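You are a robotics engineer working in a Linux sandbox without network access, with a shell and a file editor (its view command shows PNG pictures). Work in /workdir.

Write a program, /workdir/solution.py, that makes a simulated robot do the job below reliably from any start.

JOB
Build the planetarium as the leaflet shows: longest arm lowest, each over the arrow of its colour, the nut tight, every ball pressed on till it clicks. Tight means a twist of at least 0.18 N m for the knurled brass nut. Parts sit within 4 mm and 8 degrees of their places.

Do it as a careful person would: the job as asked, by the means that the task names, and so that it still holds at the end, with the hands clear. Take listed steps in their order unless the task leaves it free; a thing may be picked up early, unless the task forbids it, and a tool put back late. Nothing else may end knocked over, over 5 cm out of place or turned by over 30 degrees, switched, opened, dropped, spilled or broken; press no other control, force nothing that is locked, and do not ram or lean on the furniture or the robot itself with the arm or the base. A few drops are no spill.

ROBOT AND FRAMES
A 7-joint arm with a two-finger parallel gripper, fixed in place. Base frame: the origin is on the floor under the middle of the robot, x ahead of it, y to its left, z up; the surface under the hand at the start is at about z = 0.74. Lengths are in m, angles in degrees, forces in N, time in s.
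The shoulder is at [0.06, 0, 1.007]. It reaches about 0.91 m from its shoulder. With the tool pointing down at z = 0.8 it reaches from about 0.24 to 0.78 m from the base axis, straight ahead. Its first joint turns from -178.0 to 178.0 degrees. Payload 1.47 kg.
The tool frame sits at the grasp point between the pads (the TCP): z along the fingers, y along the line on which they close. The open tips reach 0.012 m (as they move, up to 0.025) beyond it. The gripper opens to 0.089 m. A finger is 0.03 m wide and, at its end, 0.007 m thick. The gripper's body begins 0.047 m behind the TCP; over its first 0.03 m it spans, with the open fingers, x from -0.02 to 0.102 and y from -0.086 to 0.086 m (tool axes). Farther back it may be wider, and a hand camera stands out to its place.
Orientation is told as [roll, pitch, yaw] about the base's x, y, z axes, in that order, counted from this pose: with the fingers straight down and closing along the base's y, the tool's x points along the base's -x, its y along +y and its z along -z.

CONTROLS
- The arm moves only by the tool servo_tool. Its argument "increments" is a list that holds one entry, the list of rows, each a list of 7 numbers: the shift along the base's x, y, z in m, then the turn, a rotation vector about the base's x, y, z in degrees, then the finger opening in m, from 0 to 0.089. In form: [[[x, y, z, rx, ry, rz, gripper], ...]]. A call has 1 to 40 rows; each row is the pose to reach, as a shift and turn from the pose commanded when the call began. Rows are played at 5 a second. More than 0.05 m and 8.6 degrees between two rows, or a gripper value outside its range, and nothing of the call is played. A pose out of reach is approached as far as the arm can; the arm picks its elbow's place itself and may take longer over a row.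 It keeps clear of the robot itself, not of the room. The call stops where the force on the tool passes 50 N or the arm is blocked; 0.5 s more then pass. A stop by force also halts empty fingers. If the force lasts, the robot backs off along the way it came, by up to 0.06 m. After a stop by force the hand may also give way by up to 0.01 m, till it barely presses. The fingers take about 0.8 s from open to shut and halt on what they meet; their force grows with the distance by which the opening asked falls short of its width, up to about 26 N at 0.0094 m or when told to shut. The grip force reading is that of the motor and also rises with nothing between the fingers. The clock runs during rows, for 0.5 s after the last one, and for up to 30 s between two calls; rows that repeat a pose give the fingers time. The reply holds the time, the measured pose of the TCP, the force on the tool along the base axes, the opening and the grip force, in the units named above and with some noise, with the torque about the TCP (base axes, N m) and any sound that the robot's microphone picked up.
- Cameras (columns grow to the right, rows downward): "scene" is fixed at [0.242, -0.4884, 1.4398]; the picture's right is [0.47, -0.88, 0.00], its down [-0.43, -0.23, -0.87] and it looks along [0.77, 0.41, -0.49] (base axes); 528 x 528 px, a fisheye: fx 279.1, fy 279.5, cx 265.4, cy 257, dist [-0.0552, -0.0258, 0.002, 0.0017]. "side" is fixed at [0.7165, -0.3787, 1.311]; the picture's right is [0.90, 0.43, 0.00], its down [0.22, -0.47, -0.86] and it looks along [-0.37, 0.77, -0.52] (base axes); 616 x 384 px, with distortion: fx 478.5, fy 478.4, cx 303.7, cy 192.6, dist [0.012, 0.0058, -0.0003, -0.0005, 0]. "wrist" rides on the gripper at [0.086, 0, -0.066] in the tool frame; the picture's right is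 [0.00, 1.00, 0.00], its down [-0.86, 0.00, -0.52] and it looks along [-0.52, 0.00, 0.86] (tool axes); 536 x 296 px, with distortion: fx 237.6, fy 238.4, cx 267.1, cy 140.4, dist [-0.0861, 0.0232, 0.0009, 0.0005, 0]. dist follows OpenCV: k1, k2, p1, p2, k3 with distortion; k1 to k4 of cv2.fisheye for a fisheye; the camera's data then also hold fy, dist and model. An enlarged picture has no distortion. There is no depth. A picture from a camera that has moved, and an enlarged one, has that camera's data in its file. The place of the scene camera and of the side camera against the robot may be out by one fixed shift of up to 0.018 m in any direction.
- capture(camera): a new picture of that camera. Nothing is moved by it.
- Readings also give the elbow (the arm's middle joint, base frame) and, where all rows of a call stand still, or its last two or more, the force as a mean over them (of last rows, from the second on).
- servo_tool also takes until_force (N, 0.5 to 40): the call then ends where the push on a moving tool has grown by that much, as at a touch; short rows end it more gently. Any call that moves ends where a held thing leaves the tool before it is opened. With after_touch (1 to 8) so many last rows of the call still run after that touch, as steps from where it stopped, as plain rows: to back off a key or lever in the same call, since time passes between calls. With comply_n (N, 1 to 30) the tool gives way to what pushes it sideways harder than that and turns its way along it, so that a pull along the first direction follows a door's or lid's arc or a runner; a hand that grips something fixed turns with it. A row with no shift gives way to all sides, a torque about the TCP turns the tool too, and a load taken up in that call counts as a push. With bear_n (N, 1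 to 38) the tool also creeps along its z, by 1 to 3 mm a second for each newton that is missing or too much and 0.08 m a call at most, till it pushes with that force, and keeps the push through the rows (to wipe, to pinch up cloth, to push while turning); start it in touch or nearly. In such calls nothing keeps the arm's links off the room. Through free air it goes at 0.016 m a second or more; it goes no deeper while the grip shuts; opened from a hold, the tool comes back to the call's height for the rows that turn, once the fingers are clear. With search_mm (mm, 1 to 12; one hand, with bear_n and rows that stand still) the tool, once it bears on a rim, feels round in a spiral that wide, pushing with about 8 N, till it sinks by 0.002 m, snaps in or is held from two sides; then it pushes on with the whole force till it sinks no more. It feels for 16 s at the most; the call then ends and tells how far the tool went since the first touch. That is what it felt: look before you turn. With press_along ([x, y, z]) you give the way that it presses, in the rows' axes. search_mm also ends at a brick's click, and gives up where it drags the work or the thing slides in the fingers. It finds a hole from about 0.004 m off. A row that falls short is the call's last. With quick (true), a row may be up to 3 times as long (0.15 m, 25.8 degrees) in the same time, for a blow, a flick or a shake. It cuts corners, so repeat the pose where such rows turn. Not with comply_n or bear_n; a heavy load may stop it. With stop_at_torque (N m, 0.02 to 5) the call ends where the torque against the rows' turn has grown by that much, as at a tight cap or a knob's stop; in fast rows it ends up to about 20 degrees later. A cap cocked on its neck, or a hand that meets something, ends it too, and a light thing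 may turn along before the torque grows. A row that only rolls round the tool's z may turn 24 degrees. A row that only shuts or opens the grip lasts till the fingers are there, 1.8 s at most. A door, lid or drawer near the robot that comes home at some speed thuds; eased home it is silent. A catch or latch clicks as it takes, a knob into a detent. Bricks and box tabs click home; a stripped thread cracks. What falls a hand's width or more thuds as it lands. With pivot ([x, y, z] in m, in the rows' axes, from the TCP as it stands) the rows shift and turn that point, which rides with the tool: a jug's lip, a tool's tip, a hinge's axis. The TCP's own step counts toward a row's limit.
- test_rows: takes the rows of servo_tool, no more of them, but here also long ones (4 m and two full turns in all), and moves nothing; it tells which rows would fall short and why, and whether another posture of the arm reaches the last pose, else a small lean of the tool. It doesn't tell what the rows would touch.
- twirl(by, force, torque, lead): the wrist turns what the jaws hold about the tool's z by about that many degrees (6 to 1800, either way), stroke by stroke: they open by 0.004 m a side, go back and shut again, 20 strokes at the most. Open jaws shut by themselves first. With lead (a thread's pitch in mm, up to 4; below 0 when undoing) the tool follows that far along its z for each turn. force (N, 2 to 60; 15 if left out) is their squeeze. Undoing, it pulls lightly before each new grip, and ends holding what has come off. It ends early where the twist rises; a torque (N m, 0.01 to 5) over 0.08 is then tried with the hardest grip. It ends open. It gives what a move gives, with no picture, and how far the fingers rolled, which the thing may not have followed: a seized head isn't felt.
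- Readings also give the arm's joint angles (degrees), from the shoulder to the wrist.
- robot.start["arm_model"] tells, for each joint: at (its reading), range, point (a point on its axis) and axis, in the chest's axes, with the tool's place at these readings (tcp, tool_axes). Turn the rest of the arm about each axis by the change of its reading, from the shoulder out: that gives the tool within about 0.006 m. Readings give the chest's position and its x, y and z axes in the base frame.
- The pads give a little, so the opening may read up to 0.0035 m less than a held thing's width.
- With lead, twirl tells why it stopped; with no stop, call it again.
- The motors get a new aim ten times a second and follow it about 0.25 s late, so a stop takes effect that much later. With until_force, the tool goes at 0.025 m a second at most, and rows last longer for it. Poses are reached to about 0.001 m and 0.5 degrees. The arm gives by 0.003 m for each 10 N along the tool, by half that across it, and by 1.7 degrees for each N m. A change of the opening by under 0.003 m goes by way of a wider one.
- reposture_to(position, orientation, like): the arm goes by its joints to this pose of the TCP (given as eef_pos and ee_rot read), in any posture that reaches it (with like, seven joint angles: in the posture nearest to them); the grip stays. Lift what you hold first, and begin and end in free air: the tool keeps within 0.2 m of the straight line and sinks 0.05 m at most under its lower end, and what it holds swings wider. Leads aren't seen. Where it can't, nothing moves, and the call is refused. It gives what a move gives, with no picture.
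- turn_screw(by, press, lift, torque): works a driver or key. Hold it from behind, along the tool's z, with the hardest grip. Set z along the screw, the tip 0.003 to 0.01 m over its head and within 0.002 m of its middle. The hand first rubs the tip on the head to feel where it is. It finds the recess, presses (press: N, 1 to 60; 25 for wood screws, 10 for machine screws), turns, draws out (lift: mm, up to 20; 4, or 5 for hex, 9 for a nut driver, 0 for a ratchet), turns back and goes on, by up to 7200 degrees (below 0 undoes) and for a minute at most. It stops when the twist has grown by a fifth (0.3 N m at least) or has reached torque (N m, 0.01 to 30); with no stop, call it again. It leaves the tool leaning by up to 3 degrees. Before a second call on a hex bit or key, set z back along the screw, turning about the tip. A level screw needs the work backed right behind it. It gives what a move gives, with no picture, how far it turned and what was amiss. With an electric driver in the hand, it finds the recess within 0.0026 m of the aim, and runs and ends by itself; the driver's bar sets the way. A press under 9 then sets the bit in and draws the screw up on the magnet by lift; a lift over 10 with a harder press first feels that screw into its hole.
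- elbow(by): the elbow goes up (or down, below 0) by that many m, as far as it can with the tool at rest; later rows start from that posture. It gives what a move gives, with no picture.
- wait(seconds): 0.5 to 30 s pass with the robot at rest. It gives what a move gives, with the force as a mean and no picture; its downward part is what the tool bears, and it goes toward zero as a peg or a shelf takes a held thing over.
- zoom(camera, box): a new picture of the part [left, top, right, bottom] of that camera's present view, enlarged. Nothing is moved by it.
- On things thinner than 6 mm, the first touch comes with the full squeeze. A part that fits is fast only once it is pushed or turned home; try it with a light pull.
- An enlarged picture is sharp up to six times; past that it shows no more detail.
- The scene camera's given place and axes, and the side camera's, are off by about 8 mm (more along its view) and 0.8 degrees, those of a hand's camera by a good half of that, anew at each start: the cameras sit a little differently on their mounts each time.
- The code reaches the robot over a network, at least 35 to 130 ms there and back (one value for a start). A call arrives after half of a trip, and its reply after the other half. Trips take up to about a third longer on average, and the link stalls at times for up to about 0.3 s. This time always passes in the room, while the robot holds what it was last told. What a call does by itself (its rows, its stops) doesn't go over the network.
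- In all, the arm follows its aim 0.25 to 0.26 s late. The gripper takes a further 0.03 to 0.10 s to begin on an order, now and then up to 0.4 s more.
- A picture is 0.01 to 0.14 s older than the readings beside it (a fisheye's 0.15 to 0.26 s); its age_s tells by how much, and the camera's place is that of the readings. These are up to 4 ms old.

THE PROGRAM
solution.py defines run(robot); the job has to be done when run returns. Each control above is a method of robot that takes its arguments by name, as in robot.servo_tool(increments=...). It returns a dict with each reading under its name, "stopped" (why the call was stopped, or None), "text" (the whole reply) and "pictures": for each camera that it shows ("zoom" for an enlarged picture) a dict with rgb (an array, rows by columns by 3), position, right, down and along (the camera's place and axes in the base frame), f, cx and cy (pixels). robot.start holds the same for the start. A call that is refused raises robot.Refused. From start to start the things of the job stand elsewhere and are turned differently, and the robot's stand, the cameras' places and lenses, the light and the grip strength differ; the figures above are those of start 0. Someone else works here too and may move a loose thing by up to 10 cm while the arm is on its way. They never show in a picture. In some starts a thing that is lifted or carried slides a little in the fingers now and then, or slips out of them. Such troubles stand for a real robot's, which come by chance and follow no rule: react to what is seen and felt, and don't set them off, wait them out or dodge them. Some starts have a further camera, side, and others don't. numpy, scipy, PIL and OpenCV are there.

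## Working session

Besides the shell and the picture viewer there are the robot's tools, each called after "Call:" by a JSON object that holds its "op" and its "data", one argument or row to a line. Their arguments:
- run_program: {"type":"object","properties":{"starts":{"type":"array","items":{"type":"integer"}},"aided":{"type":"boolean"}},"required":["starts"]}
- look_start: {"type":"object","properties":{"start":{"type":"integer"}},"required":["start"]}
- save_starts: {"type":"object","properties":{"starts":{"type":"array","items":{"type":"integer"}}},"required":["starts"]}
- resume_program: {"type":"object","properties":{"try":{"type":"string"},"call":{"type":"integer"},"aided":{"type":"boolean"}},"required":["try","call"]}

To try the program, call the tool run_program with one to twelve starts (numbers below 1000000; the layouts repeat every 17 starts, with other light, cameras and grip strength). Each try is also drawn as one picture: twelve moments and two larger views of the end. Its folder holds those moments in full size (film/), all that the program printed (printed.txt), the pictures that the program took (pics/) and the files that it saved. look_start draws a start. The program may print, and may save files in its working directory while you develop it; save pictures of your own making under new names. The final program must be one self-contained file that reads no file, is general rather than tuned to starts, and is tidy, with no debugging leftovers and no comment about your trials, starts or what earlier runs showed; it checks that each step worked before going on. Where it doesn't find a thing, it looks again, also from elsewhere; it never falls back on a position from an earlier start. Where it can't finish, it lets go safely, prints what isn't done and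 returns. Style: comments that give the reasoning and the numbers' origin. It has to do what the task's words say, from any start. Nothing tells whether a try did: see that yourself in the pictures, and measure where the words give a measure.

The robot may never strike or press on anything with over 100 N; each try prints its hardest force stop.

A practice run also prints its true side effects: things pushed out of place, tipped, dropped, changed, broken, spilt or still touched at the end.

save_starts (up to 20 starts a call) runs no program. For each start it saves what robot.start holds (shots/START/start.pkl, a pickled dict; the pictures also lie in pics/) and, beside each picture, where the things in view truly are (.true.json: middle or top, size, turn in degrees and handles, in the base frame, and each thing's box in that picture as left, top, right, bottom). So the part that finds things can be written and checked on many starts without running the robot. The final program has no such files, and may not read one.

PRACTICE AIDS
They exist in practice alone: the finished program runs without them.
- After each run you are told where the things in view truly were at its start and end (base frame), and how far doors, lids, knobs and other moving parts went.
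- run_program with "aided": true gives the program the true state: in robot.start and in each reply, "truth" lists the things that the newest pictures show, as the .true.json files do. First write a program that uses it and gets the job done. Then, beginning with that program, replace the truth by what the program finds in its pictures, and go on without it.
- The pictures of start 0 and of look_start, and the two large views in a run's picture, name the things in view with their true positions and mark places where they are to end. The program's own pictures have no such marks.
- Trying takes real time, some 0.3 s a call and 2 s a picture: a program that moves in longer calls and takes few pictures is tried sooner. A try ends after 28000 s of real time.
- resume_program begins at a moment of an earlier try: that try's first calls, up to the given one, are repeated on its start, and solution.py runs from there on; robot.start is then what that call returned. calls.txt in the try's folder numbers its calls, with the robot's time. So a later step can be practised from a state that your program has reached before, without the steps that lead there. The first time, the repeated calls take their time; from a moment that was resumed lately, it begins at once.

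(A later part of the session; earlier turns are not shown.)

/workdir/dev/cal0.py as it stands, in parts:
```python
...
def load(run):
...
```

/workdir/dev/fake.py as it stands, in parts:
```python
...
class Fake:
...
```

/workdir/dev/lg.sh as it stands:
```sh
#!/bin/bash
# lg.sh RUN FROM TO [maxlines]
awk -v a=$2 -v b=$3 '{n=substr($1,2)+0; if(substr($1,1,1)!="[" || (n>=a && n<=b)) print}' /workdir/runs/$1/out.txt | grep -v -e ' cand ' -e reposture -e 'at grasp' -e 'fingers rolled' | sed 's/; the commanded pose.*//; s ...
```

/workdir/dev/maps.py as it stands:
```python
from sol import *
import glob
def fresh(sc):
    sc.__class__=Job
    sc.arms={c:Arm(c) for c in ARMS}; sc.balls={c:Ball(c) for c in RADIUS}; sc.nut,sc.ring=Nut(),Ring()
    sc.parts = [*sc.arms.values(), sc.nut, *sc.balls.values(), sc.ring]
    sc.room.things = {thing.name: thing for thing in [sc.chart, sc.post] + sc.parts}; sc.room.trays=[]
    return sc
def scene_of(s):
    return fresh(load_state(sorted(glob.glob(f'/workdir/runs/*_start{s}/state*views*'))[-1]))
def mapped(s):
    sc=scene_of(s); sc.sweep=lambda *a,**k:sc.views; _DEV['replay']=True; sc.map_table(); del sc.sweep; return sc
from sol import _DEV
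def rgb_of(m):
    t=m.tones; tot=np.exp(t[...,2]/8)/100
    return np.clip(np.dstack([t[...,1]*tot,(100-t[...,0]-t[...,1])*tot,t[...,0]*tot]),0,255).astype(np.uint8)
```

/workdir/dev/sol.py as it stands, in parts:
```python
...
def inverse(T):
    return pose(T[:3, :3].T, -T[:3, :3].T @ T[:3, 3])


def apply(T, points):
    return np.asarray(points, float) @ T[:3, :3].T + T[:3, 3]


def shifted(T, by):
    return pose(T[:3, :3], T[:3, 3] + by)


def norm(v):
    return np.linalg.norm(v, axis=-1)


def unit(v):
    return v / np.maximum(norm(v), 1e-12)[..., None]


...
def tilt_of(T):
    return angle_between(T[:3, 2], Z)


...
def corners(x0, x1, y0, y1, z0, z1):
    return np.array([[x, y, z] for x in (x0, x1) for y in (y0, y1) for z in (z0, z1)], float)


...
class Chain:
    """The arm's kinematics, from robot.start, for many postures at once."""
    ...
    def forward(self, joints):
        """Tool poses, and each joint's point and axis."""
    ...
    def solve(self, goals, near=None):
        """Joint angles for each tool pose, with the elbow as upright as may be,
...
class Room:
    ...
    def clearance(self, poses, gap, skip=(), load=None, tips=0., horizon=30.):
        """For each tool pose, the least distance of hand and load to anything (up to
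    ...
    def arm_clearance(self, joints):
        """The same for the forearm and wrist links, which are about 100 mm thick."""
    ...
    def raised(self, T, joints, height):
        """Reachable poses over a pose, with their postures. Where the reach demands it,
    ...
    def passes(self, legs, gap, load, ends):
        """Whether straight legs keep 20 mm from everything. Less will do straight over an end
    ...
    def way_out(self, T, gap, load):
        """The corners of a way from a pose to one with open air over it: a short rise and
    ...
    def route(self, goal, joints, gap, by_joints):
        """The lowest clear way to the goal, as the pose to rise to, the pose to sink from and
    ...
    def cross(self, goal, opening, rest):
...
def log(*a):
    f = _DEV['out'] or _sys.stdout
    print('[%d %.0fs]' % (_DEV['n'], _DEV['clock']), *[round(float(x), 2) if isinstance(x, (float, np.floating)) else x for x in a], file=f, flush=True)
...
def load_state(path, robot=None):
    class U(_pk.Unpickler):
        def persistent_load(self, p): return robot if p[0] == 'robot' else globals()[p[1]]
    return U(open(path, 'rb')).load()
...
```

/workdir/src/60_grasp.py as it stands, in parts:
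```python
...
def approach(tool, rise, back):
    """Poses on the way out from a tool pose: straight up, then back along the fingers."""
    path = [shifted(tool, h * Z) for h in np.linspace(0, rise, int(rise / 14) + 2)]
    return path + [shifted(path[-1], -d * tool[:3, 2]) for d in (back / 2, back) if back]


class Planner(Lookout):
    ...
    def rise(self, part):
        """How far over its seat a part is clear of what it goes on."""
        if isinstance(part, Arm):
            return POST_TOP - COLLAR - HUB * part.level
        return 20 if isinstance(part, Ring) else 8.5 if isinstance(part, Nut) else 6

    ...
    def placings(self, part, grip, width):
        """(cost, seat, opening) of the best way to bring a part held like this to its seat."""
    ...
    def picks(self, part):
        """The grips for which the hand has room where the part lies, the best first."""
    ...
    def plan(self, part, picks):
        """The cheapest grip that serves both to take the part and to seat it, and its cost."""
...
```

```bash
cd /workdir/dev && cat raw.py | head -20; python3 raw.py 022_start60 347 372 | cut -c1-220; cat pics.py; python3 pics.py 2 1 022_start60:350,354,353,373
```

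```text
from sol import *
import sys,pickle
f=open('/workdir/runs/%s/log.pkl'%sys.argv[1],'rb'); a,b=map(int,sys.argv[2:4])
while True:
    try: n,name,k,d=pickle.load(f)
    except EOFError: break
    if n>b: break
    if n>=a:
        if isinstance(d,str): print(n,name,d[:100]); continue
        if 'eef_pos' in d: print(n,name[:6],'t%.1f'%d['clock'],np.round(1000*np.array(d['eef_pos'])),np.round(d['ee_rot']),'F',d['force'],'gap %.1f'%(1000*d['finger_gap']),d['grip_force'],len(k['increments'][0]) if 'increments' in k else '',(d['stopped'] or '')[:50],d['text'].partition('heard:')[2][:14].split('\n')[0])
        elif name!='zoom': print(n,name,d['text'][:160])
347 servo_ t538.4 [580.  56. 904.] [  0.   1. -88.] F [0.2, 0.7, -0.3] gap 28.4 27.1 8 stopped in row 5: the force on the tool changed by 
348 twirl t601.4 [580.  57. 901.] [-0. -0. 91.] F [-0.3, 0.8, -0.1] gap 43.9 0.1   
351 servo_ t602.7 [580.  57. 901.] [-0. -0. 91.] F [-0.4, -0.8, -0.2] gap 43.9 0.0 2  
352 twirl t664.2 [580.  57. 898.] [ 0. -0. 22.] F [-0.5, 0.1, 0.2] gap 43.9 0.2   
355 servo_ t665.7 [580.  57. 898.] [ 0. -0. 22.] F [0.4, 0.5, -0.5] gap 43.9 0.0 3  
356 servo_ t667.3 [580.  58. 938.] [ 0. -0. 22.] F [-1.3, 0.0, 0.0] gap 43.9 0.1 5  
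357 wait t668.9 [580.  58. 938.] [ 0. -0. 22.] F [0.2, -0.2, -0.4] gap 43.9 0.0   
358 test_rows every row is in reach
359 servo_ t672.1 [ 588.   72. 1120.] [ 0. 12. 60.] F [-0.3, 0.4, -0.7] gap 88.8 0.0 10  
362 repost t681.5 [580.  58. 940.] [ -0.   0. -58.] F [0.1, 0.5, 0.0] gap 88.8 0.1   
363 servo_ t683.3 [580.  58. 940.] [ -0.   0. -58.] F [-0.8, 0.0, -0.2] gap 44.0 0.1 3  
365 servo_ t685.2 [579.  58. 920.] [ -0.   0. -58.] F [-0.3, 0.0, 0.0] gap 44.0 0.0 4  
366 servo_ t686.2 [580.  57. 920.] [  0.   0. -58.] F [0.3, 0.6, 0.2] gap 44.0 0.0 2  
367 servo_ t688.2 [581.  58. 899.] [  0.   0. -58.] F [-0.3, -0.8, 0.4] gap 44.0 0.1 7  
368 servo_ t689.1 [580.  58. 899.] [  0.   0. -58.] F [-0.4, -0.5, -0.2] gap 44.0 0.0 2  
369 servo_ t690.7 [580.  58. 899.] [  0.  -0. -58.] F [-2.1, 1.8, 0.1] gap 29.4 27.9 3  
370 servo_ t693.1 [581.  57. 941.] [  0.  -0. -58.] F [-0.8, -0.2, -12.6] gap 28.4 28.0 5  
371 test_rows every row is in reach
372 servo_ t696.6 [581.  57. 934.] [  0.   0. -88.] F [-0.7, -0.5, -11.5] gap 28.4 27.9 9  
"""pics.py cols scale RUN:call[,call] ... : the program's zoom pictures by call number"""
from sol import *
from mont import mont
import sys
ims=[]
for a in sys.argv[3:]:
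    run,ns=a.split(':'); ns=list(map(int,ns.split(',')))
    f=open(f'/workdir/runs/{run}/log.pkl','rb'); import pickle
    while True:
        try: n,name,k,d=pickle.load(f)
        except EOFError: break
        if n in ns and name=='zoom':
            im=cv2.imdecode(d['pictures']['zoom']['rgb'],1)[...,::-1]; im=(255*(im/255.)**.8).astype(np.uint8).copy()
            cv2.putText(im,run[9:]+' '+str(n),(3,16),0,.6,(0,255,255),1); ims.append(im)
        if n>max(ns): break
mont(ims,int(sys.argv[1]),'/workdir/v/a.png',float(sys.argv[2]))
```

View /workdir/v/a.png

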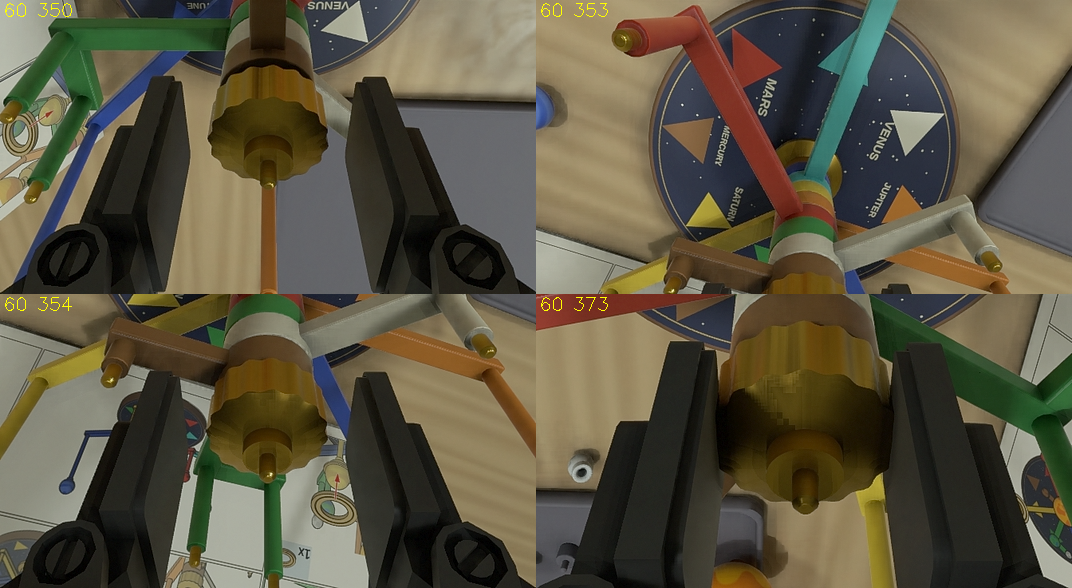

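```bash
cd /workdir/dev && echo == 81; grep -n TROUBLE ../runs/022_start81/out.txt | head -5; ./lg.sh 022_start81 75 262 75 210
```

```text
== 81
141:[118 211s] TROUBLE blue arm it can't be seated in this grip
147:[126 227s] TROUBLE blue arm it is no longer there
160:[145 257s] TROUBLE blue arm it is not seen in the hand
203:[192 373s] TROUBLE teal arm the hand did not get there
206:[194 376s] TROUBLE teal arm the hand did not get there
[76 81s] chart 0.99 [642.9 135.9 740.26] [-0.02 -0.03 0.] [-0. -0. 0.03]
[76 81s] fenced teal arm 136.97 False
[76 81s] fenced yellow arm 41.11 False
[76 81s] fenced orange arm 143.62 False
[76 81s] fenced red arm 280.66 False
[76 81s] fenced green arm 248.55 False
[76 81s] fenced white arm 376.62 False
[76 81s] fenced brown arm 423.77 False
[76 81s] fenced nut 375.62 False
[76 81s] fenced sun 199.42 False
[76 81s] fenced red planet 259.85 False
[76 81s] fenced green planet 70.02 False
[76 81s] fenced white planet 70.69 False
[76 81s] fenced brown planet 275.66 False
[76 81s] fenced moon 145.5 False
[76 81s] fenced blue planet 63.81 False
[76 81s] fenced teal planet 143.23 False
[76 81s] fenced yellow planet 89.11 False
[76 81s] fenced orange planet 379.4 False
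[76 81s] fenced ring 196.89 False
[79 94s] review []
[80 94s] confirm blue arm 1.0 [503.01 343.52 746.52] [0.46 -0. -0.74] [-0.08 -0.09 0.16]
[80 94s] plan blue arm False inf 1.02 28 42.0 42 [0.02 0. 28.27] lean 0.0
[83 105s] confirm blue arm 0.99 [502.87 343.06 746.05] [-0.14 -0.46 -0.46] [-0.01 0. -0.03]
[83 105s] confirm blue arm 0.99 [503.11 343.45 745.74] [0.24 0.39 -0.31] [0.03 -0.11 0.03]
[85 108s] lower [0.6 0.34 -0.52] [0.22 -0.09 0.01]
[87 111s] shut 28.2 [0.07 -0.05 -0.02]
[89 113s] grip blue arm 0.98 [-0.24 -0.05 27.77] [-0.14 -0. -0.09] [-0.03 0.86 0.18] 28.2
[89 113s] parking [408.94 272.28 740.26] 2.66 0.0 14.66 0.0
[89 113s] parking [471.94 146.28 740.26] 2.78 0.0 13.29 0.0
[89 113s] parking [471.94 146.28 740.26] 2.78 0.0 13.21 0.0
[89 113s] parking [429.94 -462.72 740.26] 2.9 0.0 13.33 0.0
[89 113s] parking [429.94 -462.72 740.26] 2.9 0.0 13.33 0.0
[89 113s] parking [513.94 188.28 740.26] 2.94 0.0 13.38 0.0
[89 113s] parking [492.94 377.28 746.26] 3.04 4.31 17.78 0.0
[89 113s] parking [450.94 272.28 740.26] 3.49 4.53 19.95 0.0
[93 145s] stopped in row 8: force
[93 145s] lower [-0.35 -0.05 2.48] [0.6 0.7 0.1]
[98 151s] review []
[99 151s] confirm blue arm 0.96 [471.91 146. 739.67] [0.3 -0.21 -0.07] [0. 0. 0.03]
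[99 151s] plan blue arm True 7.14 3.02 28 42.0 42 [-15.14 -0. 27.83] lean 40.0
[102 158s] confirm blue arm 1.0 [472. 145.98 739.71] [0.1 -0.01 0.04] [0. 0. -0.22]
[102 158s] confirm blue arm 0.97 [471.99 145.97 739.77] [-0.01 -0.01 0.06] [0.01 0.01 0.25]
[104 162s] lower [0.63 -0.13 -0.12] [-0.26 -0.16 0.06]
[108 167s] shut 28.1 [0.19 0.18 -0.23]
[110 168s] grip blue arm 1.0 [-15.04 -0.03 28.11] [-0.04 -0.03 0.74] [0.01 -0. -0.07] 28.1
[110 168s] parking [429.94 -462.72 740.26] 2.42 0.0 12.85 0.0
[110 168s] parking [429.94 -462.72 740.26] 2.42 0.0 12.85 0.0
[110 168s] parking [471.94 146.28 740.26] 2.43 0.05 12.91 0.0
[110 168s] parking [471.94 146.28 740.26] 2.43 0.05 12.91 0.0
[110 168s] parking [408.94 272.28 740.26] 2.69 0.04 14.73 0.0
[110 168s] parking [408.94 272.28 740.26] 2.69 0.04 14.73 0.0
[110 168s] parking [513.94 188.28 740.26] 2.74 0.0 13.18 0.0
[110 168s] parking [513.94 188.28 740.26] 2.74 0.0 13.18 0.0
[116 208s] stopped in row 9: force
[116 208s] lower [-0.21 0.42 1.47] [-0.4 0. -0.1]
[118 211s] TROUBLE blue arm it can't be seated in this grip
[122 216s] review []
[123 216s] confirm blue arm 0.98 [429.75 -462.18 738.72] [-0.02 0.11 0.] [0.01 0. 0.13]
[123 216s] plan blue arm True 9.79 3.18 28 42.0 42 [14.37 0. 29.11] lean -33.0
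[126 227s] confirm blue arm 0.18 [426.77 -463.55 738.57] [-2.97 -1.37 -0.16] [-0.02 -0.01 -0.63]
[126 227s] TROUBLE blue arm it is no longer there
[131 234s] review []
[132 234s] confirm blue arm 0.67 [429.14 -462.01 738.78] [-0.61 0.18 0.06] [0.06 0.04 -0.11]
[132 234s] plan blue arm True 9.8 3.15 28 42.0 42 [14.37 0. 29.05] lean -33.0
[135 243s] confirm blue arm 0.95 [428.62 -463.27 738.95] [-0.51 -1.26 0.17] [-0.43 -0.27 0.83]
[135 243s] confirm blue arm 0.75 [429.49 -462.45 739.77] [0.87 0.82 0.82] [-0.31 -0.21 -0.36]
[139 248s] lower [-0.78 1.13 -0.96] [0.1 -0.01 -0.36]
[141 251s] shut 27.9 [0.12 -0.14 0.53]
[145 257s] grip blue arm 0.33 [14.16 0.39 28.99] [-0. -0.11 -0.82] [0.04 0.08 -0.] 27.9
[145 257s] TROUBLE blue arm it is not seen in the hand
[147 259s] grip blue arm 0.34 [14.16 0.4 28.99] [-0. -0.11 -0.82] [0.02 0.08 0.03] 27.9
[147 259s] parking [429.94 -462.72 740.26] 2.55 0.0 12.98 0.0
[147 259s] parking [429.94 -462.72 740.26] 2.55 0.0 12.98 0.0
[147 259s] parking [471.94 146.28 740.26] 2.88 0.0 13.38 0.0
```

```bash
cd /workdir/dev && ./lg.sh 022_start81 148 200 75 210 | grep -v parking; python3 pics.py 3 0.7 022_start81:126,135,145,147,132,188
```

```text
[152 298s] stopped in row 9: force
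[152 298s] lower [0.88 -0.1 2.52] [0. 1. 1.2]
[157 305s] review []
[158 305s] confirm blue arm 1.0 [430.21 -462.33 739.8] [-0.68 0.45 0.03] [0. -0. -0.71]
[158 305s] plan blue arm True 7.46 3.26 28 42.0 42 [-15.15 0. 27.7] lean 40.0
[161 317s] confirm blue arm 1.0 [430.82 -462.72 739.85] [0.61 -0.39 0.05] [0. -0. -0.25]
[161 317s] confirm blue arm 0.99 [430.61 -462.63 740.09] [-0.21 0.09 0.23] [-0. -0.01 0.4]
[163 321s] lower [0.21 -0.24 0.36] [-0.29 -0.17 0.09]
[164 323s] shut 28.1 [0.02 -0.08 0.44]
[169 332s] grip blue arm 0.97 [-15.49 -0.12 28.19] [-0.14 -0.07 0.13] [-0.04 0.44 0.13] 28.1
[170 332s] chart 1.0 [643.09 136.1 740.26] [0.19 0.2 0.] [0. -0. -0.]
[171 334s] over seat [0.07 -0.12 108.26] 0.1
[172 340s] stopped in row 24: force
[172 340s] lower [0.17 0.08 3.46] [-0.4 -0.2 1.2]
[175 344s] chart 0.99 [643.24 136.14 740.26] [0.14 0.04 0.] [-0. -0. -0.04]
[176 344s] check blue arm 0.98 [0.02 -0.01 0.37] [-0.03 0.08 0.04]
[179 348s] review []
[180 348s] confirm teal arm 0.85 [435.33 343.05 746.47] [0.51 -0.31 -0.4] [-0.04 0.01 0.07]
[180 348s] plan teal arm True 6.11 2.52 28 42.0 42 [-15.15 0. 26.78] lean 40.0
[183 361s] confirm teal arm 0.98 [434.96 342.92 746.3] [-0.37 -0.13 -0.17] [-0.01 0.01 -0.07]
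[183 361s] confirm teal arm 0.91 [435.1 343.03 745.86] [0.14 0.11 -0.43] [-0.06 0.04 0.04]
[185 365s] lower [-0.63 0.25 -0.02] [0.02 -0.37 0.11]
[189 369s] shut 27.7 [0.08 0.08 0.02]
[192 373s] no way to [643.82 157.46 931.07]
[192 373s] TROUBLE teal arm the hand did not get there
[194 376s] no way to [643.82 157.46 931.07]
[194 376s] TROUBLE teal arm the hand did not get there
[196 380s] no way to [643.82 157.46 931.07]
[196 380s] TROUBLE teal arm the hand did not get there
[198 384s] grip teal arm 0.97 [-15.4 -0.09 26.94] [-0.05 -0.08 0.47] [0.15 -0.01 -0.28] 27.7
```

View /workdir/v/a.png

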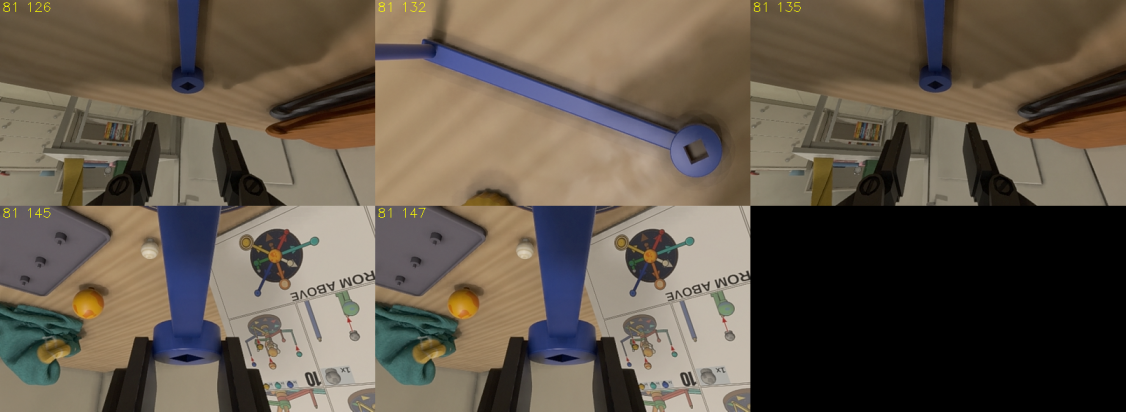

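```bash
cd /workdir/dev && ls ../runs/022_start81/state* ../runs/022_start44/state*trouble* ../runs/022_start36/state*trouble*orange* | cut -d/ -f3- | tr '\n' ' '; grep -h "no way\|no IK" ../runs/022_start44/out.txt ../runs/022_start36/out.txt | head -30; cat > t4.py <<'E'
from fake import *
import glob
j=load_state(sorted(glob.glob('/workdir/runs/'+sys.argv[1]))[0]); j.hand.robot=Fake(j)
room=j.room; hand=j.hand
p=[p for p in j.parts if p.grip is not None][0]
cost, seat, opening = j.placings(p, p.grip, j.width)
planned=seat@inverse(p.grip); hover=approach(planned,j.rise(p)+4,24)[-1]
print(p.name,cost,'\n',hover[:3],'\n',hand.aim[:3])
q,ok=hand.chain.solve(hover); print(q,ok,hand.joints,hand.chain.solve(hover,hand.joints))
print('clear',room.clearance(hover,hand.gap,load=room.load),room.way_out(hover,hand.gap,room.load),room.clearance(hand.aim,hand.gap,load=room.load),room.way_out(hand.aim,hand.gap,room.load))
ends=[(T, room.clearance(T, hand.gap, load=room.load)[0]) for T in (hand.aim,hover)]
for T,qq in ((hover,q[0]),(hand.aim,hand.joints)):
  for h in 740+np.arange(80,420,40):
    if h>T[2,3]: print(h,[(A[:3,3].round(),bool(room.passes([(T,A)],hand.gap,room.load,ends)),room.clearance(A,hand.gap,load=room.load,horizon=50).round()) for A,_ in room.raised(T,qq,h)])
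print([room.route(hover,q[0],hand.gap,b) is not None for b in (0,1)])
E
python3 t4.py '022_start81/state*trouble_teal*' | cut -c1-260
```

```text
022_start36/state_0878_trouble_orange_planet.pkl 022_start36/state_0880_trouble_orange_planet.pkl 022_start36/state_0882_trouble_orange_planet.pkl 022_start44/state_0377_trouble_red_planet.pkl 022_start44/state_0386_trouble_red_planet.pkl 022_start44/state_0395_trouble_red_planet.pkl 022_start44/state_0404_trouble_red_planet.pkl 022_start44/state_0413_trouble_red_planet.pkl 022_start44/state_0422_trouble_red_planet.pkl 022_start44/state_0431_trouble_red_planet.pkl 022_start44/state_0440_trouble_red_planet.pkl 022_start44/state_0449_trouble_red_planet.pkl 022_start81/state_0072_views.pkl 022_start81/state_0076_cleared.pkl 022_start81/state_0076_survey.pkl 022_start81/state_0109_held_blue_arm.pkl 022_start81/state_0119_trouble_blue_arm.pkl 022_start81/state_0127_trouble_blue_arm.pkl 022_start81/state_0142_held_blue_arm.pkl 022_start81/state_0146_trouble_blue_arm.pkl 022_start81/state_0165_held_blue_arm.pkl 022_start81/state_0176_blue_arm.pkl 022_start81/state_0190_held_teal_arm.pkl 022_start81/state_0193_trouble_teal_arm.pkl 022_start81/state_0195_trouble_teal_arm.pkl 022_start81/state_0197_trouble_teal_arm.pkl 022_start81/state_0217_held_teal_arm.pkl 022_start81/state_0220_trouble_teal_arm.pkl 022_start81/state_0222_trouble_teal_arm.pkl 022_start81/state_0224_trouble_teal_arm.pkl 022_start81/state_0245_held_teal_arm.pkl 022_start81/state_0248_trouble_teal_arm.pkl 022_start81/state_0250_trouble_teal_arm.pkl 022_start81/state_0252_trouble_teal_arm.pkl [18 21s] no IK for [626.81 380.78 970.58]
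[18 21s] no IK for [ 585.67  430.75 1005.99]
[376 724s] no way to [361.08 284.   812.26]
[385 745s] no way to [361.   284.23 812.26]
[394 768s] no way to [360.95 284.16 812.26]
[403 791s] no way to [361.24 284.05 812.26]
[412 810s] no way to [361.17 284.06 812.26]
[421 830s] no way to [361.25 284.07 812.26]
[430 852s] no way to [361.   283.96 812.26]
[439 876s] no way to [361.17 284.03 812.26]
[448 898s] no way to [360.83 284.03 812.26]
[18 21s] no IK for [ 761.74 -196.65  970.58]
[18 21s] no IK for [ 774.21 -133.14 1005.99]
[116 143s] REFUSED reposture_to it found no way there; nothing moved
[393 786s] REFUSED reposture_to it found no way there; nothing moved
[876 1584s] REFUSED reposture_to it found no way there; nothing moved
[877 1584s] no way to [724.82 -48.5  922.83]
[878 1586s] REFUSED reposture_to it found no way there; nothing moved
[879 1586s] no way to [724.82 -48.5  922.83]
[880 1590s] REFUSED reposture_to it found no way there; nothing moved
[881 1590s] no way to [724.82 -48.5  922.83]
teal arm 3.6850769026912857 
 [[ -0.02  -1.    -0.02 643.82]
 [ -0.76   0.02  -0.65 157.46]
 [  0.65   0.    -0.76 931.07]] 
 [[ -0.     1.    -0.   435.13]
 [  0.77   0.     0.64 337.45]
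 [  0.64  -0.    -0.77 860.26]]
[[ 28.69  45.92  -0.    61.19 -34.24  94.98 123.73]] [ True] [  29.8    8.1    3.7  133.4   69.6   34.7 -115.4] (array([[ -25.32,   83.76,   98.04,   64.88,  -79.19,  139.81, -165.  ]]), array([False]))
clear [21.68] [] [30.] []
940 [(array([644., 157., 940.]), True, array([30.])), (array([629., 154., 940.]), True, array([31.])), (array([644., 157., 940.]), True, array([30.]))]
980 [(array([644., 157., 980.]), True, array([50.])), (array([629., 154., 980.]), True, array([50.])), (array([644., 157., 980.]), True, array([50.]))]
1020 [(array([ 644.,  157., 1020.]), True, array([50.])), (array([ 629.,  154., 1020.]), True, array([50.])), (array([ 644.,  157., 1020.]), True, array([50.]))]
1060 [(array([ 629.,  154., 1060.]), True, array([50.])), (array([ 644.,  157., 1060.]), True, array([50.])), (array([ 615.,  150., 1060.]), True, array([50.]))]
1100 [(array([ 644.,  157., 1100.]), True, array([50.])), (array([ 615.,  150., 1100.]), True, array([50.])), (array([ 644.,  157., 1100.]), True, array([50.]))]
1140 [(array([ 644.,  157., 1140.]), True, array([50.])), (array([ 596.,  144., 1140.]), True, array([50.])), (array([ 620.,  151., 1140.]), True, array([50.]))]
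900 [(array([435., 337., 900.]), True, array([50.])), (array([424., 327., 900.]), True, array([50.])), (array([435., 337., 900.]), True, array([50.]))]
940 [(array([435., 337., 940.]), True, array([50.])), (array([424., 327., 940.]), True, array([50.])), (array([435., 337., 940.]), True, array([50.]))]
980 [(array([435., 337., 980.]), True, array([50.])), (array([424., 327., 980.]), True, array([50.])), (array([435., 337., 980.]), True, array([50.]))]
1020 [(array([ 435.,  337., 1020.]), True, array([50.])), (array([ 424.,  327., 1020.]), True, array([50.])), (array([ 435.,  337., 1020.]), True, array([50.]))]
1060 [(array([ 435.,  337., 1060.]), True, array([50.])), (array([ 424.,  327., 1060.]), True, array([50.])), (array([ 435.,  337., 1060.]), True, array([50.]))]
1100 [(array([ 435.,  337., 1100.]), True, array([50.])), (array([ 424.,  327., 1100.]), True, array([50.])), (array([ 435.,  337., 1100.]), True, array([50.]))]
1140 [(array([ 435.,  337., 1140.]), True, array([50.])), (array([ 424.,  327., 1140.]), True, array([50.])), (array([ 435.,  337., 1140.]), True, array([50.]))]
[True, True]
```

```bash
cd /workdir/dev && grep -c REFUSED ../runs/022*/out.txt; cat > t5.py <<'E'
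from sol import *
import pickle,sys,glob
for run in sys.argv[1:]:
    f=open('/workdir/runs/%s/log.pkl'%run,'rb'); n,_,_,start=pickle.load(f); ch=Chain(start); q=np.array(start['joint angles']); seen=0
    while True:
        try: n,name,k,d=pickle.load(f)
        except EOFError: break
        if name=='reposture_to':
            P=ch.forward(np.linspace(q,k['like'],40))[0][:,:3,3]
            sink=min(P[0,2],P[-1,2])-P[:,2].min(); u=unit(P[-1]-P[0]); off=norm(np.cross(P-P[0],u)).max(); off2=norm(P-np.linspace(P[0],P[-1],40)).max()
            if isinstance(d,str) or sink>35 or off>130 or np.abs(np.array(d['joint angles'])-k['like']).max()>12: 
                seen+=1
                if seen<7: print(run[4:],n,'REF' if isinstance(d,str) else 'ok','sink %.0f off %.0f %.0f'%(sink,off,off2),q.round(),np.round(k['like']),'' if isinstance(d,str) else np.round(d['joint angles']))
        if isinstance(d,dict) and 'joint angles' in d: q=np.array(d['joint angles'])
E
python3 t5.py 022_start81 022_start36 022_start44 022_start49 022_start45 022_start60| cut -c1-220
```

```text
../runs/022_start36/out.txt:5
../runs/022_start44/out.txt:0
../runs/022_start45/out.txt:1
../runs/022_start49/out.txt:0
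../runs/022_start60/out.txt:2
../runs/022_start81/out.txt:9
start81 167 ok sink 0 off 130 131 [-40.  68.  -2.  32. -25. 110. 137.] [ 27.  15.   0. 105. -47.  58.  99.] [ 27.  15.   0. 104. -47.  58.  99.]
start81 191 REF sink 0 off 79 113 [  30.    8.    4.  133.   70.   35. -115.] [ 31.  35.  -0.  48. -39. 103. 120.] 
start81 193 REF sink 0 off 79 113 [  30.    8.    4.  133.   70.   35. -115.] [ 31.  35.  -0.  48. -39. 103. 120.] 
start81 195 REF sink 0 off 79 113 [  30.    8.    4.  133.   70.   35. -115.] [ 31.  35.  -0.  48. -39. 103. 120.] 
start81 218 REF sink 0 off 85 126 [  36.   11.    3.  130.   70.   32. -112.] [ 30.  44.  -0.  39. -37. 110. 115.] 
start81 220 REF sink 0 off 85 126 [  36.   11.    3.  130.   70.   32. -112.] [ 30.  44.  -0.  39. -37. 110. 115.] 
start36 116 REF sink 0 off 41 73 [   3.   11.   10.  138.   96.   21. -128.] [ 11.   5.   0. 118. -50.  47.  93.] 
start36 134 ok sink 0 off 198 254 [  34.   33.  -23.   80.  151.  -54. -101.] [ 16.  44.  -0.  53.   5.  72. -25.] [ 16.  44.   0.  53.   5.  72. -25.]
start36 393 REF sink 0 off 44 50 [-18.  45. -18.  69.  34.  62. 106.] [  2.  44.  -0.  43.  -5. 112. -14.] 
start36 876 REF sink 0 off 45 46 [   6.   13.    3.  110.   40.   72. -122.] [-21.  50.   0.  49.  51.  95.  86.] 
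start36 878 REF sink 0 off 45 46 [   6.   13.    3.  110.   40.   72. -122.] [-21.  50.   0.  49.  51.  95.  86.] 
start36 880 REF sink 0 off 45 46 [   6.   13.    3.  110.   40.   72. -122.] [-21.  50.   0.  49.  51.  95.  86.] 
start44 16 ok sink 12 off 12 13 [  25.    5.   -0.  110.   21.   81. -131.] [ 71.  -1.   0. 116. -19.  73. -61.] [ 50.  -1.  22. 116. -19.  74. -61.]
start44 74 ok sink 0 off 82 82 [  94.   11.   13.   87.   13.   86. -104.] [ 45.   3.  -0. 105.  11.  65. -59.] [ 57.   3. -13. 106.  12.  65. -60.]
start49 318 ok sink 0 off 54 55 [  9.   2.  -4. 121.  -2.  58.  96.] [ 61.   2.   0. 112.  -9.  57.  45.] [ 36.   2.  25. 112. -10.  58.  46.]
start45 18 ok sink 14 off 37 53 [-41.  20.  -6.  92.  31.  73.  74.] [ 15.  -2.   0. 117. -20.  81. 133.] [  2.  -2.  14. 117. -20.  81. 132.]
start45 87 ok sink 0 off 38 38 [ -2.  10.  -4.  93.  -8.  85. 135.] [ 39.  -1.   0. 113.  -8.  77. 141.] [ 21.  -1.  17. 113.  -8.  77. 141.]
start45 102 REF sink 36 off 68 101 [  14.   -5.    1.  151.   78.   45. -133.] [ 43.  22.   0. 112. -33.  84. 148.] 
start45 112 ok sink 0 off 84 94 [-119.  -57.  148.   76.  169.  -82.  -51.] [-53. -36.  75. 103.  91.  -9. -71.] [-46. -18.  82. 100.  86. -26. -81.]
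start60 2 ok sink 0 off 130 148 [-105.  -48.   66.  124.   44.   83.  125.] [-165.  -99.   17.   80.  106.  148.   54.] [-136.  -76.   60.   81.   62.  114.   57.]
start60 4 REF sink 0 off 47 78 [-136.  -75.   60.   81.   62.  114.   57.] [-67. -53.  30. 116.  41.  77.  97.] 
start60 405 REF sink 0 off 471 477 [ -81.   12.   -2.   84.   16.   88. -106.] [ -71.  -96.   20.   84.  163.  167. -106.] 
```

```bash
cd /workdir/dev && cat > t5.py <<'E'
from sol import *
import pickle,sys,glob
rows=[]
for run in sorted(glob.glob('/workdir/runs/0[12][2589]*/log.pkl')):
    f=open(run,'rb'); n,_,_,start=pickle.load(f); ch=Chain(start); q=np.array(start['joint angles'])
    while True:
        try: n,name,k,d=pickle.load(f)
        except EOFError: break
        if name=='reposture_to':
            T,pts,_=ch.forward(np.linspace(q,k['like'],40)); P=T[:,:3,3]
            sink=min(P[0,2],P[-1,2])-P[:,2].min()
            rows.append((run.split('/')[3][:3]+run.split('/')[3][9:],n,isinstance(d,str),q,np.array(k['like']),sink,norm(P[-1]-ch.shoulder),norm(P[-1]-P[0]),np.abs(np.array(k['like'])-q).max(),tilt_of(T[-1])))
        if isinstance(d,dict) and 'joint angles' in d: q=np.array(d['joint angles'])
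pickle.dump(rows,open('/tmp/rep.pkl','wb'))
print(len(rows),sum(r[2] for r in rows))
last=None
for r in rows:
    if r[2] and (last is None or np.abs(last-r[4]).max()>3): print('REF',r[0],r[1],r[3].round(),r[4].round(),'sink %.0f r %.0f d %.0f dq %.0f'%r[5:9]); last=r[4]
print()
ok=[r for r in rows if not r[2]]
for r in sorted(ok,key=lambda r:r[4][3])[:6]+sorted(ok,key=lambda r:-r[8])[:8]: print('ok ',r[0],r[1],r[3].round(),r[4].round(),'sink %.0f r %.0f d %.0f dq %.0f'%r[5:9])
E
python3 t5.py | sed 's/\.//g; s/  */ /g'
```

```text
1016 31
REF 01221 10 [ 80 12 18 86 12 86 -103] [ 121 12 0 86 16 87 -106] sink 1 r 528 d 228 dq 41
REF 01221 22 [ -28 12 -1 86 16 87 -106] [ -18 -98 19 86 165 167 -105] sink 0 r 528 d 1047 dq 149
REF 01224 7 [-110 -78 56 81 66 117 56] [-62 -61 37 103 51 91 83] sink 0 r 494 d 237 dq 47
REF 01224 37 [ 53 -21 6 154 -62 24 90] [122 12 0 87 -16 85 106] sink 0 r 530 d 510 dq 70
REF 01524 7 [-110 -78 56 81 66 116 56] [-62 -61 38 103 51 90 83] sink 0 r 494 d 237 dq 47
REF 01524 16 [-90 -54 16 74 106 117 100] [-45 -13 7 77 71 98 90] sink 0 r 616 d 316 dq 45
REF 01524 39 [ 56 -26 4 152 -52 29 79] [122 12 0 87 -16 85 106] sink 0 r 530 d 503 dq 66
REF 01828 163 [-15 -59 -16 160 -4 73 -63] [-65 -67 67 171 64 71 24] sink 0 r 297 d 170 dq 87
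REF 01829 4 [-136 -77 58 81 65 115 56] [-67 -54 29 116 42 78 96] sink 0 r 462 d 241 dq 69
REF 01943 133 [-50 12 -3 84 -15 89 104] [-51 -99 1 80 129 160 61] sink 0 r 528 d 1042 dq 144
REF 01943 260 [ 19 16 -1 102 37 47 -76] [ -6 60 44 28 -29 130 -165] sink 13 r 539 d 206 dq 89
REF 01964 316 [ 50 64 2 49 -34 24 41] [ 31 39 0 80 40 89 -130] sink 69 r 572 d 298 dq 172
REF 02236 116 [ 3 11 10 138 96 21 -128] [ 11 5 0 118 -50 47 93] sink 0 r 559 d 231 dq 221
REF 02236 393 [-18 45 -18 69 34 62 106] [ 2 44 -0 43 -5 112 -14] sink 0 r 569 d 314 dq 120
REF 02236 876 [ 6 13 3 110 40 72 -122] [-21 50 0 49 51 95 86] sink 0 r 667 d 345 dq 207
REF 02245 102 [ 14 -5 1 151 78 45 -133] [ 43 22 0 112 -33 84 148] sink 36 r 439 d 52 dq 281
REF 02260 4 [-136 -75 60 81 62 114 57] [-67 -53 30 116 41 77 97] sink 0 r 463 d 233 dq 69
REF 02260 405 [ -81 12 -2 84 16 88 -106] [ -71 -96 20 84 163 167 -106] sink 0 r 530 d 1049 dq 147
REF 02281 191 [ 30 8 4 133 70 35 -115] [ 31 35 -0 48 -39 103 120] sink 0 r 619 d 393 dq 235
REF 02281 218 [ 36 11 3 130 70 32 -112] [ 30 44 -0 39 -37 110 115] sink 0 r 612 d 385 dq 228

ok 01226 20 [ 16 -2 12 117 -19 73 -61] [-13 55 0 30 24 98 -96] sink 0 r 674 d 322 dq 87
ok 02281 159 [-64 16 9 96 9 62 -59] [-40 67 -0 33 -26 110 138] sink 0 r 614 d 128 dq 197
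ok 01964 301 [ 21 33 -3 69 -11 85 117] [ 45 57 0 34 12 72 143] sink 6 r 763 d 433 dq 35
ok 01829 565 [-30 35 -14 69 -3 116 163] [ 26 55 -0 35 -24 100 -69] sink 6 r 655 d 578 dq 233
ok 02260 25 [-12 -3 -3 118 19 73 61] [ 26 52 0 35 -24 96 97] sink 0 r 671 d 325 dq 83
ok 01833 160 [44 50 0 44 -6 75 26] [ 44 71 0 35 -17 62 -123] sink 0 r 798 d 181 dq 149
ok 01828 270 [ 32 3 7 111 -0 66 -151] [ -9 10 0 102 -0 68 156] sink 0 r 526 d 409 dq 307
ok 02249 616 [ 23 0 15 148 -17 19 -142] [ 40 34 -2 87 -7 88 165] sink 0 r 511 d 75 dq 307
ok 01964 173 [ 24 33 4 70 -2 77 -150] [ 15 35 0 66 0 79 152] sink 0 r 640 d 120 dq 301
ok 01833 277 [ 38 21 9 88 -3 71 -131] [ 24 13 -23 100 6 69 165] sink 4 r 536 d 401 dq 296
ok 01828 291 [ 49 37 -1 64 -9 87 130] [ 37 36 6 96 -8 39 -165] sink 0 r 665 d 162 dq 295
ok 02244 126 [ 44 -5 16 119 9 75 -142] [ 85 20 -0 122 -34 68 148] sink 0 r 448 d 170 dq 290
ok 01831 88 [ 90 -14 -9 128 6 75 -140] [ 93 0 0 146 0 34 136] sink 0 r 430 d 176 dq 277
ok 01833 112 [ 35 -13 1 128 0 65 126] [ -1 11 0 101 -0 68 -150] sink 0 r 530 d 320 dq 276
```

```bash
cd /workdir/dev && cat > t5.py <<'E'
from fake import *
import pickle
rows=pickle.load(open('/tmp/rep.pkl','rb'))
for tag,n in (('02236',116),('02236',393),('02236',876),('02245',102),('02281',191),('02281',218),('02281',159),('02281',167),('02260',25),('02249',616)):
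    r=[r for r in rows if r[0]==tag and r[1]==n][0]
    f=[f for f in sorted(glob.glob(f'/workdir/runs/022_start{tag[3:]}/state*')) if int(f.split('state_')[1][:4])<=n]
    if not f: continue
    j=load_state(f[-1]); room=j.room
    Q=np.linspace(r[3],r[4],60); T,pts,_=j.hand.chain.forward(Q); out=[]
    for name in room.things:
        skip=[m for m in room.things if m!=name]
        col=room.column; room.column=col[:1]*0+[0,0,-1e4,1]; tb=room.table; room.table=0
        c=room.clearance(T,30,skip,room.load,horizon=100) if room.things[name].pose is not None else np.array([100]); room.column=col; room.table=tb
        if c.min()<90: out.append((name,round(c.min()),int(c.argmin())))
    # load / hand against forearm
    links=pts[:,3,None]*(1-np.linspace(0,1,12)[:,None])+pts[:,5,None]*np.linspace(0,1,12)[:,None]
    cam=np.array([apply(t,corners(68,104,-16,16,-86,-48)) for t in T]); dc=norm(cam[:,:,None]-links[:,None]).min((1,2))
    dl=min(norm(apply(t,room.load[:,:3])[:,None]-l).min() for t,l in zip(T,links)) if room.load is not None else -1
    print(tag,n,r[2],os.path.basename(f[-1])[6:],out,'arm',room.arm_clearance(Q).min().round(),'cam-forearm',dc.min().round(),'load',round(dl),'z',T[[0,-1],2,3].round(),T[:,2,3].min().round(),T[:,2,3].max().round())
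E
python3 t5.py
```

```text
02236 116 True 0116_held_teal_arm.pkl [('star chart', 74, 0), ('post', 52, 54), ('orange arm', 49, 0), ('brown arm', 88, 8)] arm 152.0 cam-forearm 168.0 load 140 z [812. 980.] 812.0 980.0
02236 393 True 0392_held_sun.pkl [('post', 74, 43), ('blue arm', 32, 23), ('orange arm', 80, 38), ('green arm', 36, 31), ('white arm', 87, 39), ('brown arm', 78, 40), ('nut', 61, 44)] arm 222.0 cam-forearm 177.0 load 257 z [ 899. 1020.] 899.0 1020.0
02236 876 True 0875_held_orange_planet.pkl [('blue arm', 84, 50), ('teal arm', 65, 21), ('white arm', 84, 29), ('nut', 85, 32), ('sun', 43, 35), ('red planet', 89, 9), ('white planet', 67, 29), ('blue planet', 63, 50), ('teal planet', 44, 22)] arm 167.0 cam-forearm 170.0 load 269 z [ 940. 1020.] 940.0 1020.0
02245 102 True 0100_held_blue_arm.pkl [('yellow arm', 66, 58), ('red arm', 71, 36), ('white arm', 60, 28)] arm 196.0 cam-forearm 163.0 load 123 z [861. 860.] 824.0 861.0
02281 191 True 0190_held_teal_arm.pkl [('post', 82, 45), ('blue arm', 56, 0), ('yellow arm', 72, 39), ('orange arm', 42, 29), ('red arm', 70, 12)] arm 188.0 cam-forearm 168.0 load 270 z [ 860. 1140.] 860.0 1140.0
02281 218 True 0217_held_teal_arm.pkl [('post', 68, 47), ('blue arm', 74, 0), ('yellow arm', 54, 41), ('orange arm', 41, 32), ('red arm', 52, 17)] arm 187.0 cam-forearm 167.0 load 270 z [ 861. 1100.] 861.0 1100.0
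02281 159 False 0146_trouble_blue_arm.pkl [] arm 265.0 cam-forearm 147.0 load 119 z [985. 860.] 860.0 985.0
02281 167 False 0165_held_blue_arm.pkl [('post', 59, 46), ('cloth 1', 60, 5)] arm 229.0 cam-forearm 147.0 load 145 z [860. 980.] 860.0 980.0
02249 616 False 0577_brown_planet.pkl [('teal arm', 38, 45)] arm 166.0 cam-forearm 154.0 load -1 z [825. 860.] 825.0 860.0
```

```bash
cd /workdir/dev && ./lg.sh 022_start44 366 378 20; cat > t4.py <<'E'
from fake import *
import glob
j=load_state(sorted(glob.glob('/workdir/runs/'+sys.argv[1]))[0]); j.hand.robot=Fake(j)
room=j.room; hand=j.hand
p=j.balls['red']
ps=j.picks(p); c,g=j.plan(p,ps)
hover=shifted(g.tool,g.rise*Z); gap=g.opening
print(c,g.cost,gap,hover[:3],hand.aim[:3],hand.gap)
q,ok=hand.chain.solve(hover); print(q,ok,hand.joints,hand.chain.solve(hover,hand.joints))
print('clear',room.clearance(hover,gap),room.clearance(hover,89),room.way_out(hover,gap,None),room.clearance(hand.aim,hand.gap))
ends=[(T, room.clearance(T, g)[0]) for T,g in ((hand.aim,hand.gap),(hover,gap))]
for T,qq in ((hover,q[0]),(hand.aim,hand.joints)):
  for h in 740+np.arange(80,420,40):
    if h>T[2,3]: print(h,[(A[:3,3].round(),bool(room.passes([(T,A)],hand.gap,room.load,ends)),bool(room.passes([(T,A)],gap,room.load,ends)),room.clearance(A,hand.gap,load=room.load,horizon=50).round()) for A,_ in room.raised(T,qq,h)])
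print([room.route(hover,q[0],gap,b) is not None for b in (0,1)])
E
python3 t4.py '022_start44/state*trouble_red*' | cut -c1-260
```

```text
[367 712s] chart 1.0 [406.51 406.71 740.09] [-0.22 -0.16 -0.] [0. 0. -0.01]
[368 712s] check sun 0.93 [-0.05 -0.16 -0.11] [-0.03 -0.01 -0.]
[372 718s] review []
[373 718s] confirm red planet 0.96 [362.34 283.62 749.36] [-0.14 0.25 -1.05] [0. -0. 0.]
[376 724s] orient red planet 0.98 spare -0.23 tilt 2.07 -136.94 evidence 5.91
[376 724s] plan red planet True 2.96 1.15 18 32.0 42 [5. -0. 18.3] lean -20.0
[376 724s] no way to [361.08 284. 812.26]
[376 724s] TROUBLE red planet the hand did not get there
2.9573632373012106 1.154942696623762 32.0 [[ -0.91   0.26   0.33 361.08]
 [  0.24   0.97  -0.09 284.  ]
 [ -0.34   0.    -0.94 812.26]] [[ -0.    -1.     0.   364.56]
 [ -0.97   0.     0.24 229.71]
 [ -0.24   0.    -0.97 813.5 ]] 88.8
[[ 47.8    2.43  -0.   145.71 -39.93  28.28 -82.28]] [ True] [ 23.3  -3.4  11.  152.   28.3  26.4  99.5] (array([[-64.22, -14.3 , 127.78, 147.01,  90.03,   8.  , 165.  ]]), array([False]))
clear [14.17] [1.53] [] [30.]
820 [(array([361., 284., 820.]), False, True, array([3.])), (array([350., 274., 820.]), False, True, array([16.])), (array([361., 284., 820.]), False, True, array([11.]))]
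860 [(array([361., 284., 860.]), False, True, array([23.])), (array([350., 274., 860.]), False, True, array([31.])), (array([361., 284., 860.]), False, True, array([29.]))]
900 [(array([361., 284., 900.]), False, True, array([32.])), (array([350., 274., 900.]), False, True, array([35.])), (array([361., 284., 900.]), False, True, array([39.]))]
940 [(array([361., 284., 940.]), False, True, array([50.])), (array([350., 274., 940.]), False, True, array([50.])), (array([361., 284., 940.]), False, True, array([50.]))]
980 [(array([361., 284., 980.]), False, True, array([50.])), (array([350., 274., 980.]), False, True, array([50.])), (array([361., 284., 980.]), False, True, array([50.]))]
1020 [(array([ 361.,  284., 1020.]), False, True, array([50.])), (array([ 350.,  274., 1020.]), False, True, array([50.])), (array([ 361.,  284., 1020.]), False, True, array([50.]))]
1060 [(array([ 361.,  284., 1060.]), False, True, array([50.])), (array([ 350.,  274., 1060.]), False, True, array([50.])), (array([ 361.,  284., 1060.]), False, True, array([50.]))]
1100 [(array([ 361.,  284., 1100.]), False, True, array([50.])), (array([ 350.,  274., 1100.]), False, True, array([50.])), (array([ 361.,  284., 1100.]), False, True, array([50.]))]
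1140 [(array([ 361.,  284., 1140.]), False, True, array([50.])), (array([ 350.,  274., 1140.]), False, True, array([50.])), (array([ 361.,  284., 1140.]), False, True, array([50.]))]
820 [(array([365., 230., 820.]), True, True, array([37.])), (array([353., 221., 820.]), True, True, array([38.])), (array([365., 230., 820.]), True, True, array([38.]))]
860 [(array([365., 230., 860.]), True, True, array([39.])), (array([353., 221., 860.]), True, True, array([48.])), (array([365., 230., 860.]), True, True, array([38.]))]
900 [(array([365., 230., 900.]), True, True, array([41.])), (array([353., 221., 900.]), True, True, array([50.])), (array([365., 230., 900.]), True, True, array([43.]))]
940 [(array([365., 230., 940.]), True, True, array([50.])), (array([353., 221., 940.]), True, True, array([50.])), (array([365., 230., 940.]), True, True, array([50.]))]
980 [(array([365., 230., 980.]), True, True, array([50.])), (array([353., 221., 980.]), True, True, array([50.])), (array([365., 230., 980.]), True, True, array([50.]))]
1020 [(array([ 365.,  230., 1020.]), True, True, array([50.])), (array([ 353.,  221., 1020.]), True, True, array([50.])), (array([ 365.,  230., 1020.]), True, True, array([50.]))]
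1060 [(array([ 365.,  230., 1060.]), True, True, array([50.])), (array([ 353.,  221., 1060.]), True, True, array([50.])), (array([ 365.,  230., 1060.]), True, True, array([50.]))]
1100 [(array([ 365.,  230., 1100.]), True, True, array([50.])), (array([ 353.,  221., 1100.]), True, True, array([50.])), (array([ 365.,  230., 1100.]), True, True, array([50.]))]
1140 [(array([ 365.,  230., 1140.]), True, True, array([50.])), (array([ 353.,  221., 1140.]), True, True, array([50.])), (array([ 365.,  230., 1140.]), True, True, array([50.]))]
[False, False]
```

```bash
cd /workdir/dev && grep -n "TROUBLE sun" ../runs/022_start45/out.txt | head -2; awk '/plan sun/{f=1} f' ../runs/022_start45/out.txt | head -12 | cut -c1-200; grep "orient sun" ../runs/022_start45/out.txt | head -3; grep "found sun" ../runs/022_start45/out.txt
```

```text
307:[380 756s] TROUBLE sun the fingers met something on the way down
319:[399 790s] TROUBLE sun the fingers met something on the way down
[373 737s] plan sun True 0.33 0.33 48 62.0 42 [ 0.    0.   12.92] lean 20.0
[375 749s]   reposture [ -38.7  -27.    -2.1  142.    20.7   67.9 -102.1] 2.32
[377 751s] confirm sun 0.97 [ 356.35 -154.91  763.55] [ 0.13 -0.58  0.33] [0.   0.01 0.  ]
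[377 751s] confirm sun 0.69 [ 356.28 -154.49  763.36] [-0.07  0.43 -0.19] [0.01 0.   0.  ]
[379 755s]   <servo_tool> stopped in row 5: the force on the tool changed by as much as was asked; the commanded pose now lies on the row's line, as far along as the tool got
[379 755s]   lower [0.47 0.02 6.6 ] [-0.1 -0.5  1.6]
[380 756s] TROUBLE sun the fingers met something on the way down
[384 761s] review []
[385 761s] confirm sun 0.98 [ 356.43 -154.89  764.08] [ 0.15 -0.4   0.72] [ 0.01 -0.01 -0.  ]
[386 764s]   reposture [ -10.2  -39.3   -1.5  157.3  -16.1   56.8 -108.4] 1.62
[388 766s] orient sun 0.85 spare -5.05 tilt 42.95 51.28 evidence 5.18
[391 772s] orient sun 0.82 spare -4.91 tilt 44.07 54.86 evidence 12.3
[366 718s] orient sun 0.97 spare -4.79 tilt 55.25 9.21 evidence 3.3
[370 729s] orient sun 0.76 spare -4.72 tilt 43.86 50.13 evidence 5.33
[373 737s] orient sun 0.71 spare -4.61 tilt 43.51 53.07 evidence 12.34
[82 75s] found sun [ 357.29 -155.05  764.75] 0.0 0.86
```

```bash
cd /workdir/dev && python3 raw.py 022_start45 375 381; python3 raw.py 022_start45 395 400; python3 pics.py 2 1 022_start45:363,377,373,384; grep -n "tray\|leaflet" -A1 ../runs/022_start45/out.txt | head
```

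```text
375 repost t749.2 [ 354. -158.  980.] [  -0.   20. -127.] F [-0.5, 0.2, 0.1] gap 88.7 0.0   
376 servo_ t751.2 [ 353. -158.  816.] [  -0.   20. -127.] F [0.1, 0.2, 0.3] gap 61.6 0.1 7  
378 servo_ t753.3 [ 353. -158.  797.] [  -0.   20. -127.] F [-0.7, -0.1, -0.5] gap 61.6 0.0 4  
379 servo_ t755.0 [ 354. -158.  782.] [  -0.   20. -127.] F [-0.1, -0.5, 1.6] gap 61.6 0.1 7 stopped in row 5: the force on the tool changed by 
380 servo_ t756.2 [ 352. -158.  798.] [   0.   20. -127.] F [-0.2, 0.3, -0.3] gap 61.6 0.1 3  
381 wait t757.9 [ 353. -158.  798.] [   0.   20. -127.] F [0.4, 0.0, 0.3] gap 61.6 0.1   
396 servo_ t786.3 [ 353. -158.  797.] [   0.   20. -125.] F [0.8, 0.3, -0.6] gap 61.6 0.0 4  
397 servo_ t787.3 [ 354. -159.  797.] [   0.   20. -125.] F [-0.8, -0.1, 0.1] gap 61.6 0.1 2  
398 servo_ t789.1 [ 354. -160.  781.] [   0.   20. -125.] F [0.0, -0.2, 1.4] gap 61.6 0.3 7 stopped in row 6: the force on the tool changed by 
399 servo_ t790.3 [ 353. -159.  797.] [   0.   20. -125.] F [-0.3, 0.1, -0.1] gap 61.6 0.0 3  
400 wait t791.9 [ 353. -159.  796.] [   0.   20. -125.] F [0.4, 0.0, -0.2] gap 61.6 0.1   
10:[82 75s] peg tray 0.9
11-[82 75s] [ 424.95 -399.44  740.36] 0.27 0.47
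12:[82 75s] plain tray 0.87
13-[82 75s] [437.33 195.85 740.36] -0.81 0.68
14:[82 75s] leaflet 0.77
15-[82 75s] [ 678.64 -162.79  740.36] -90.22 [-0.    0.   -0.22] 0.45
```

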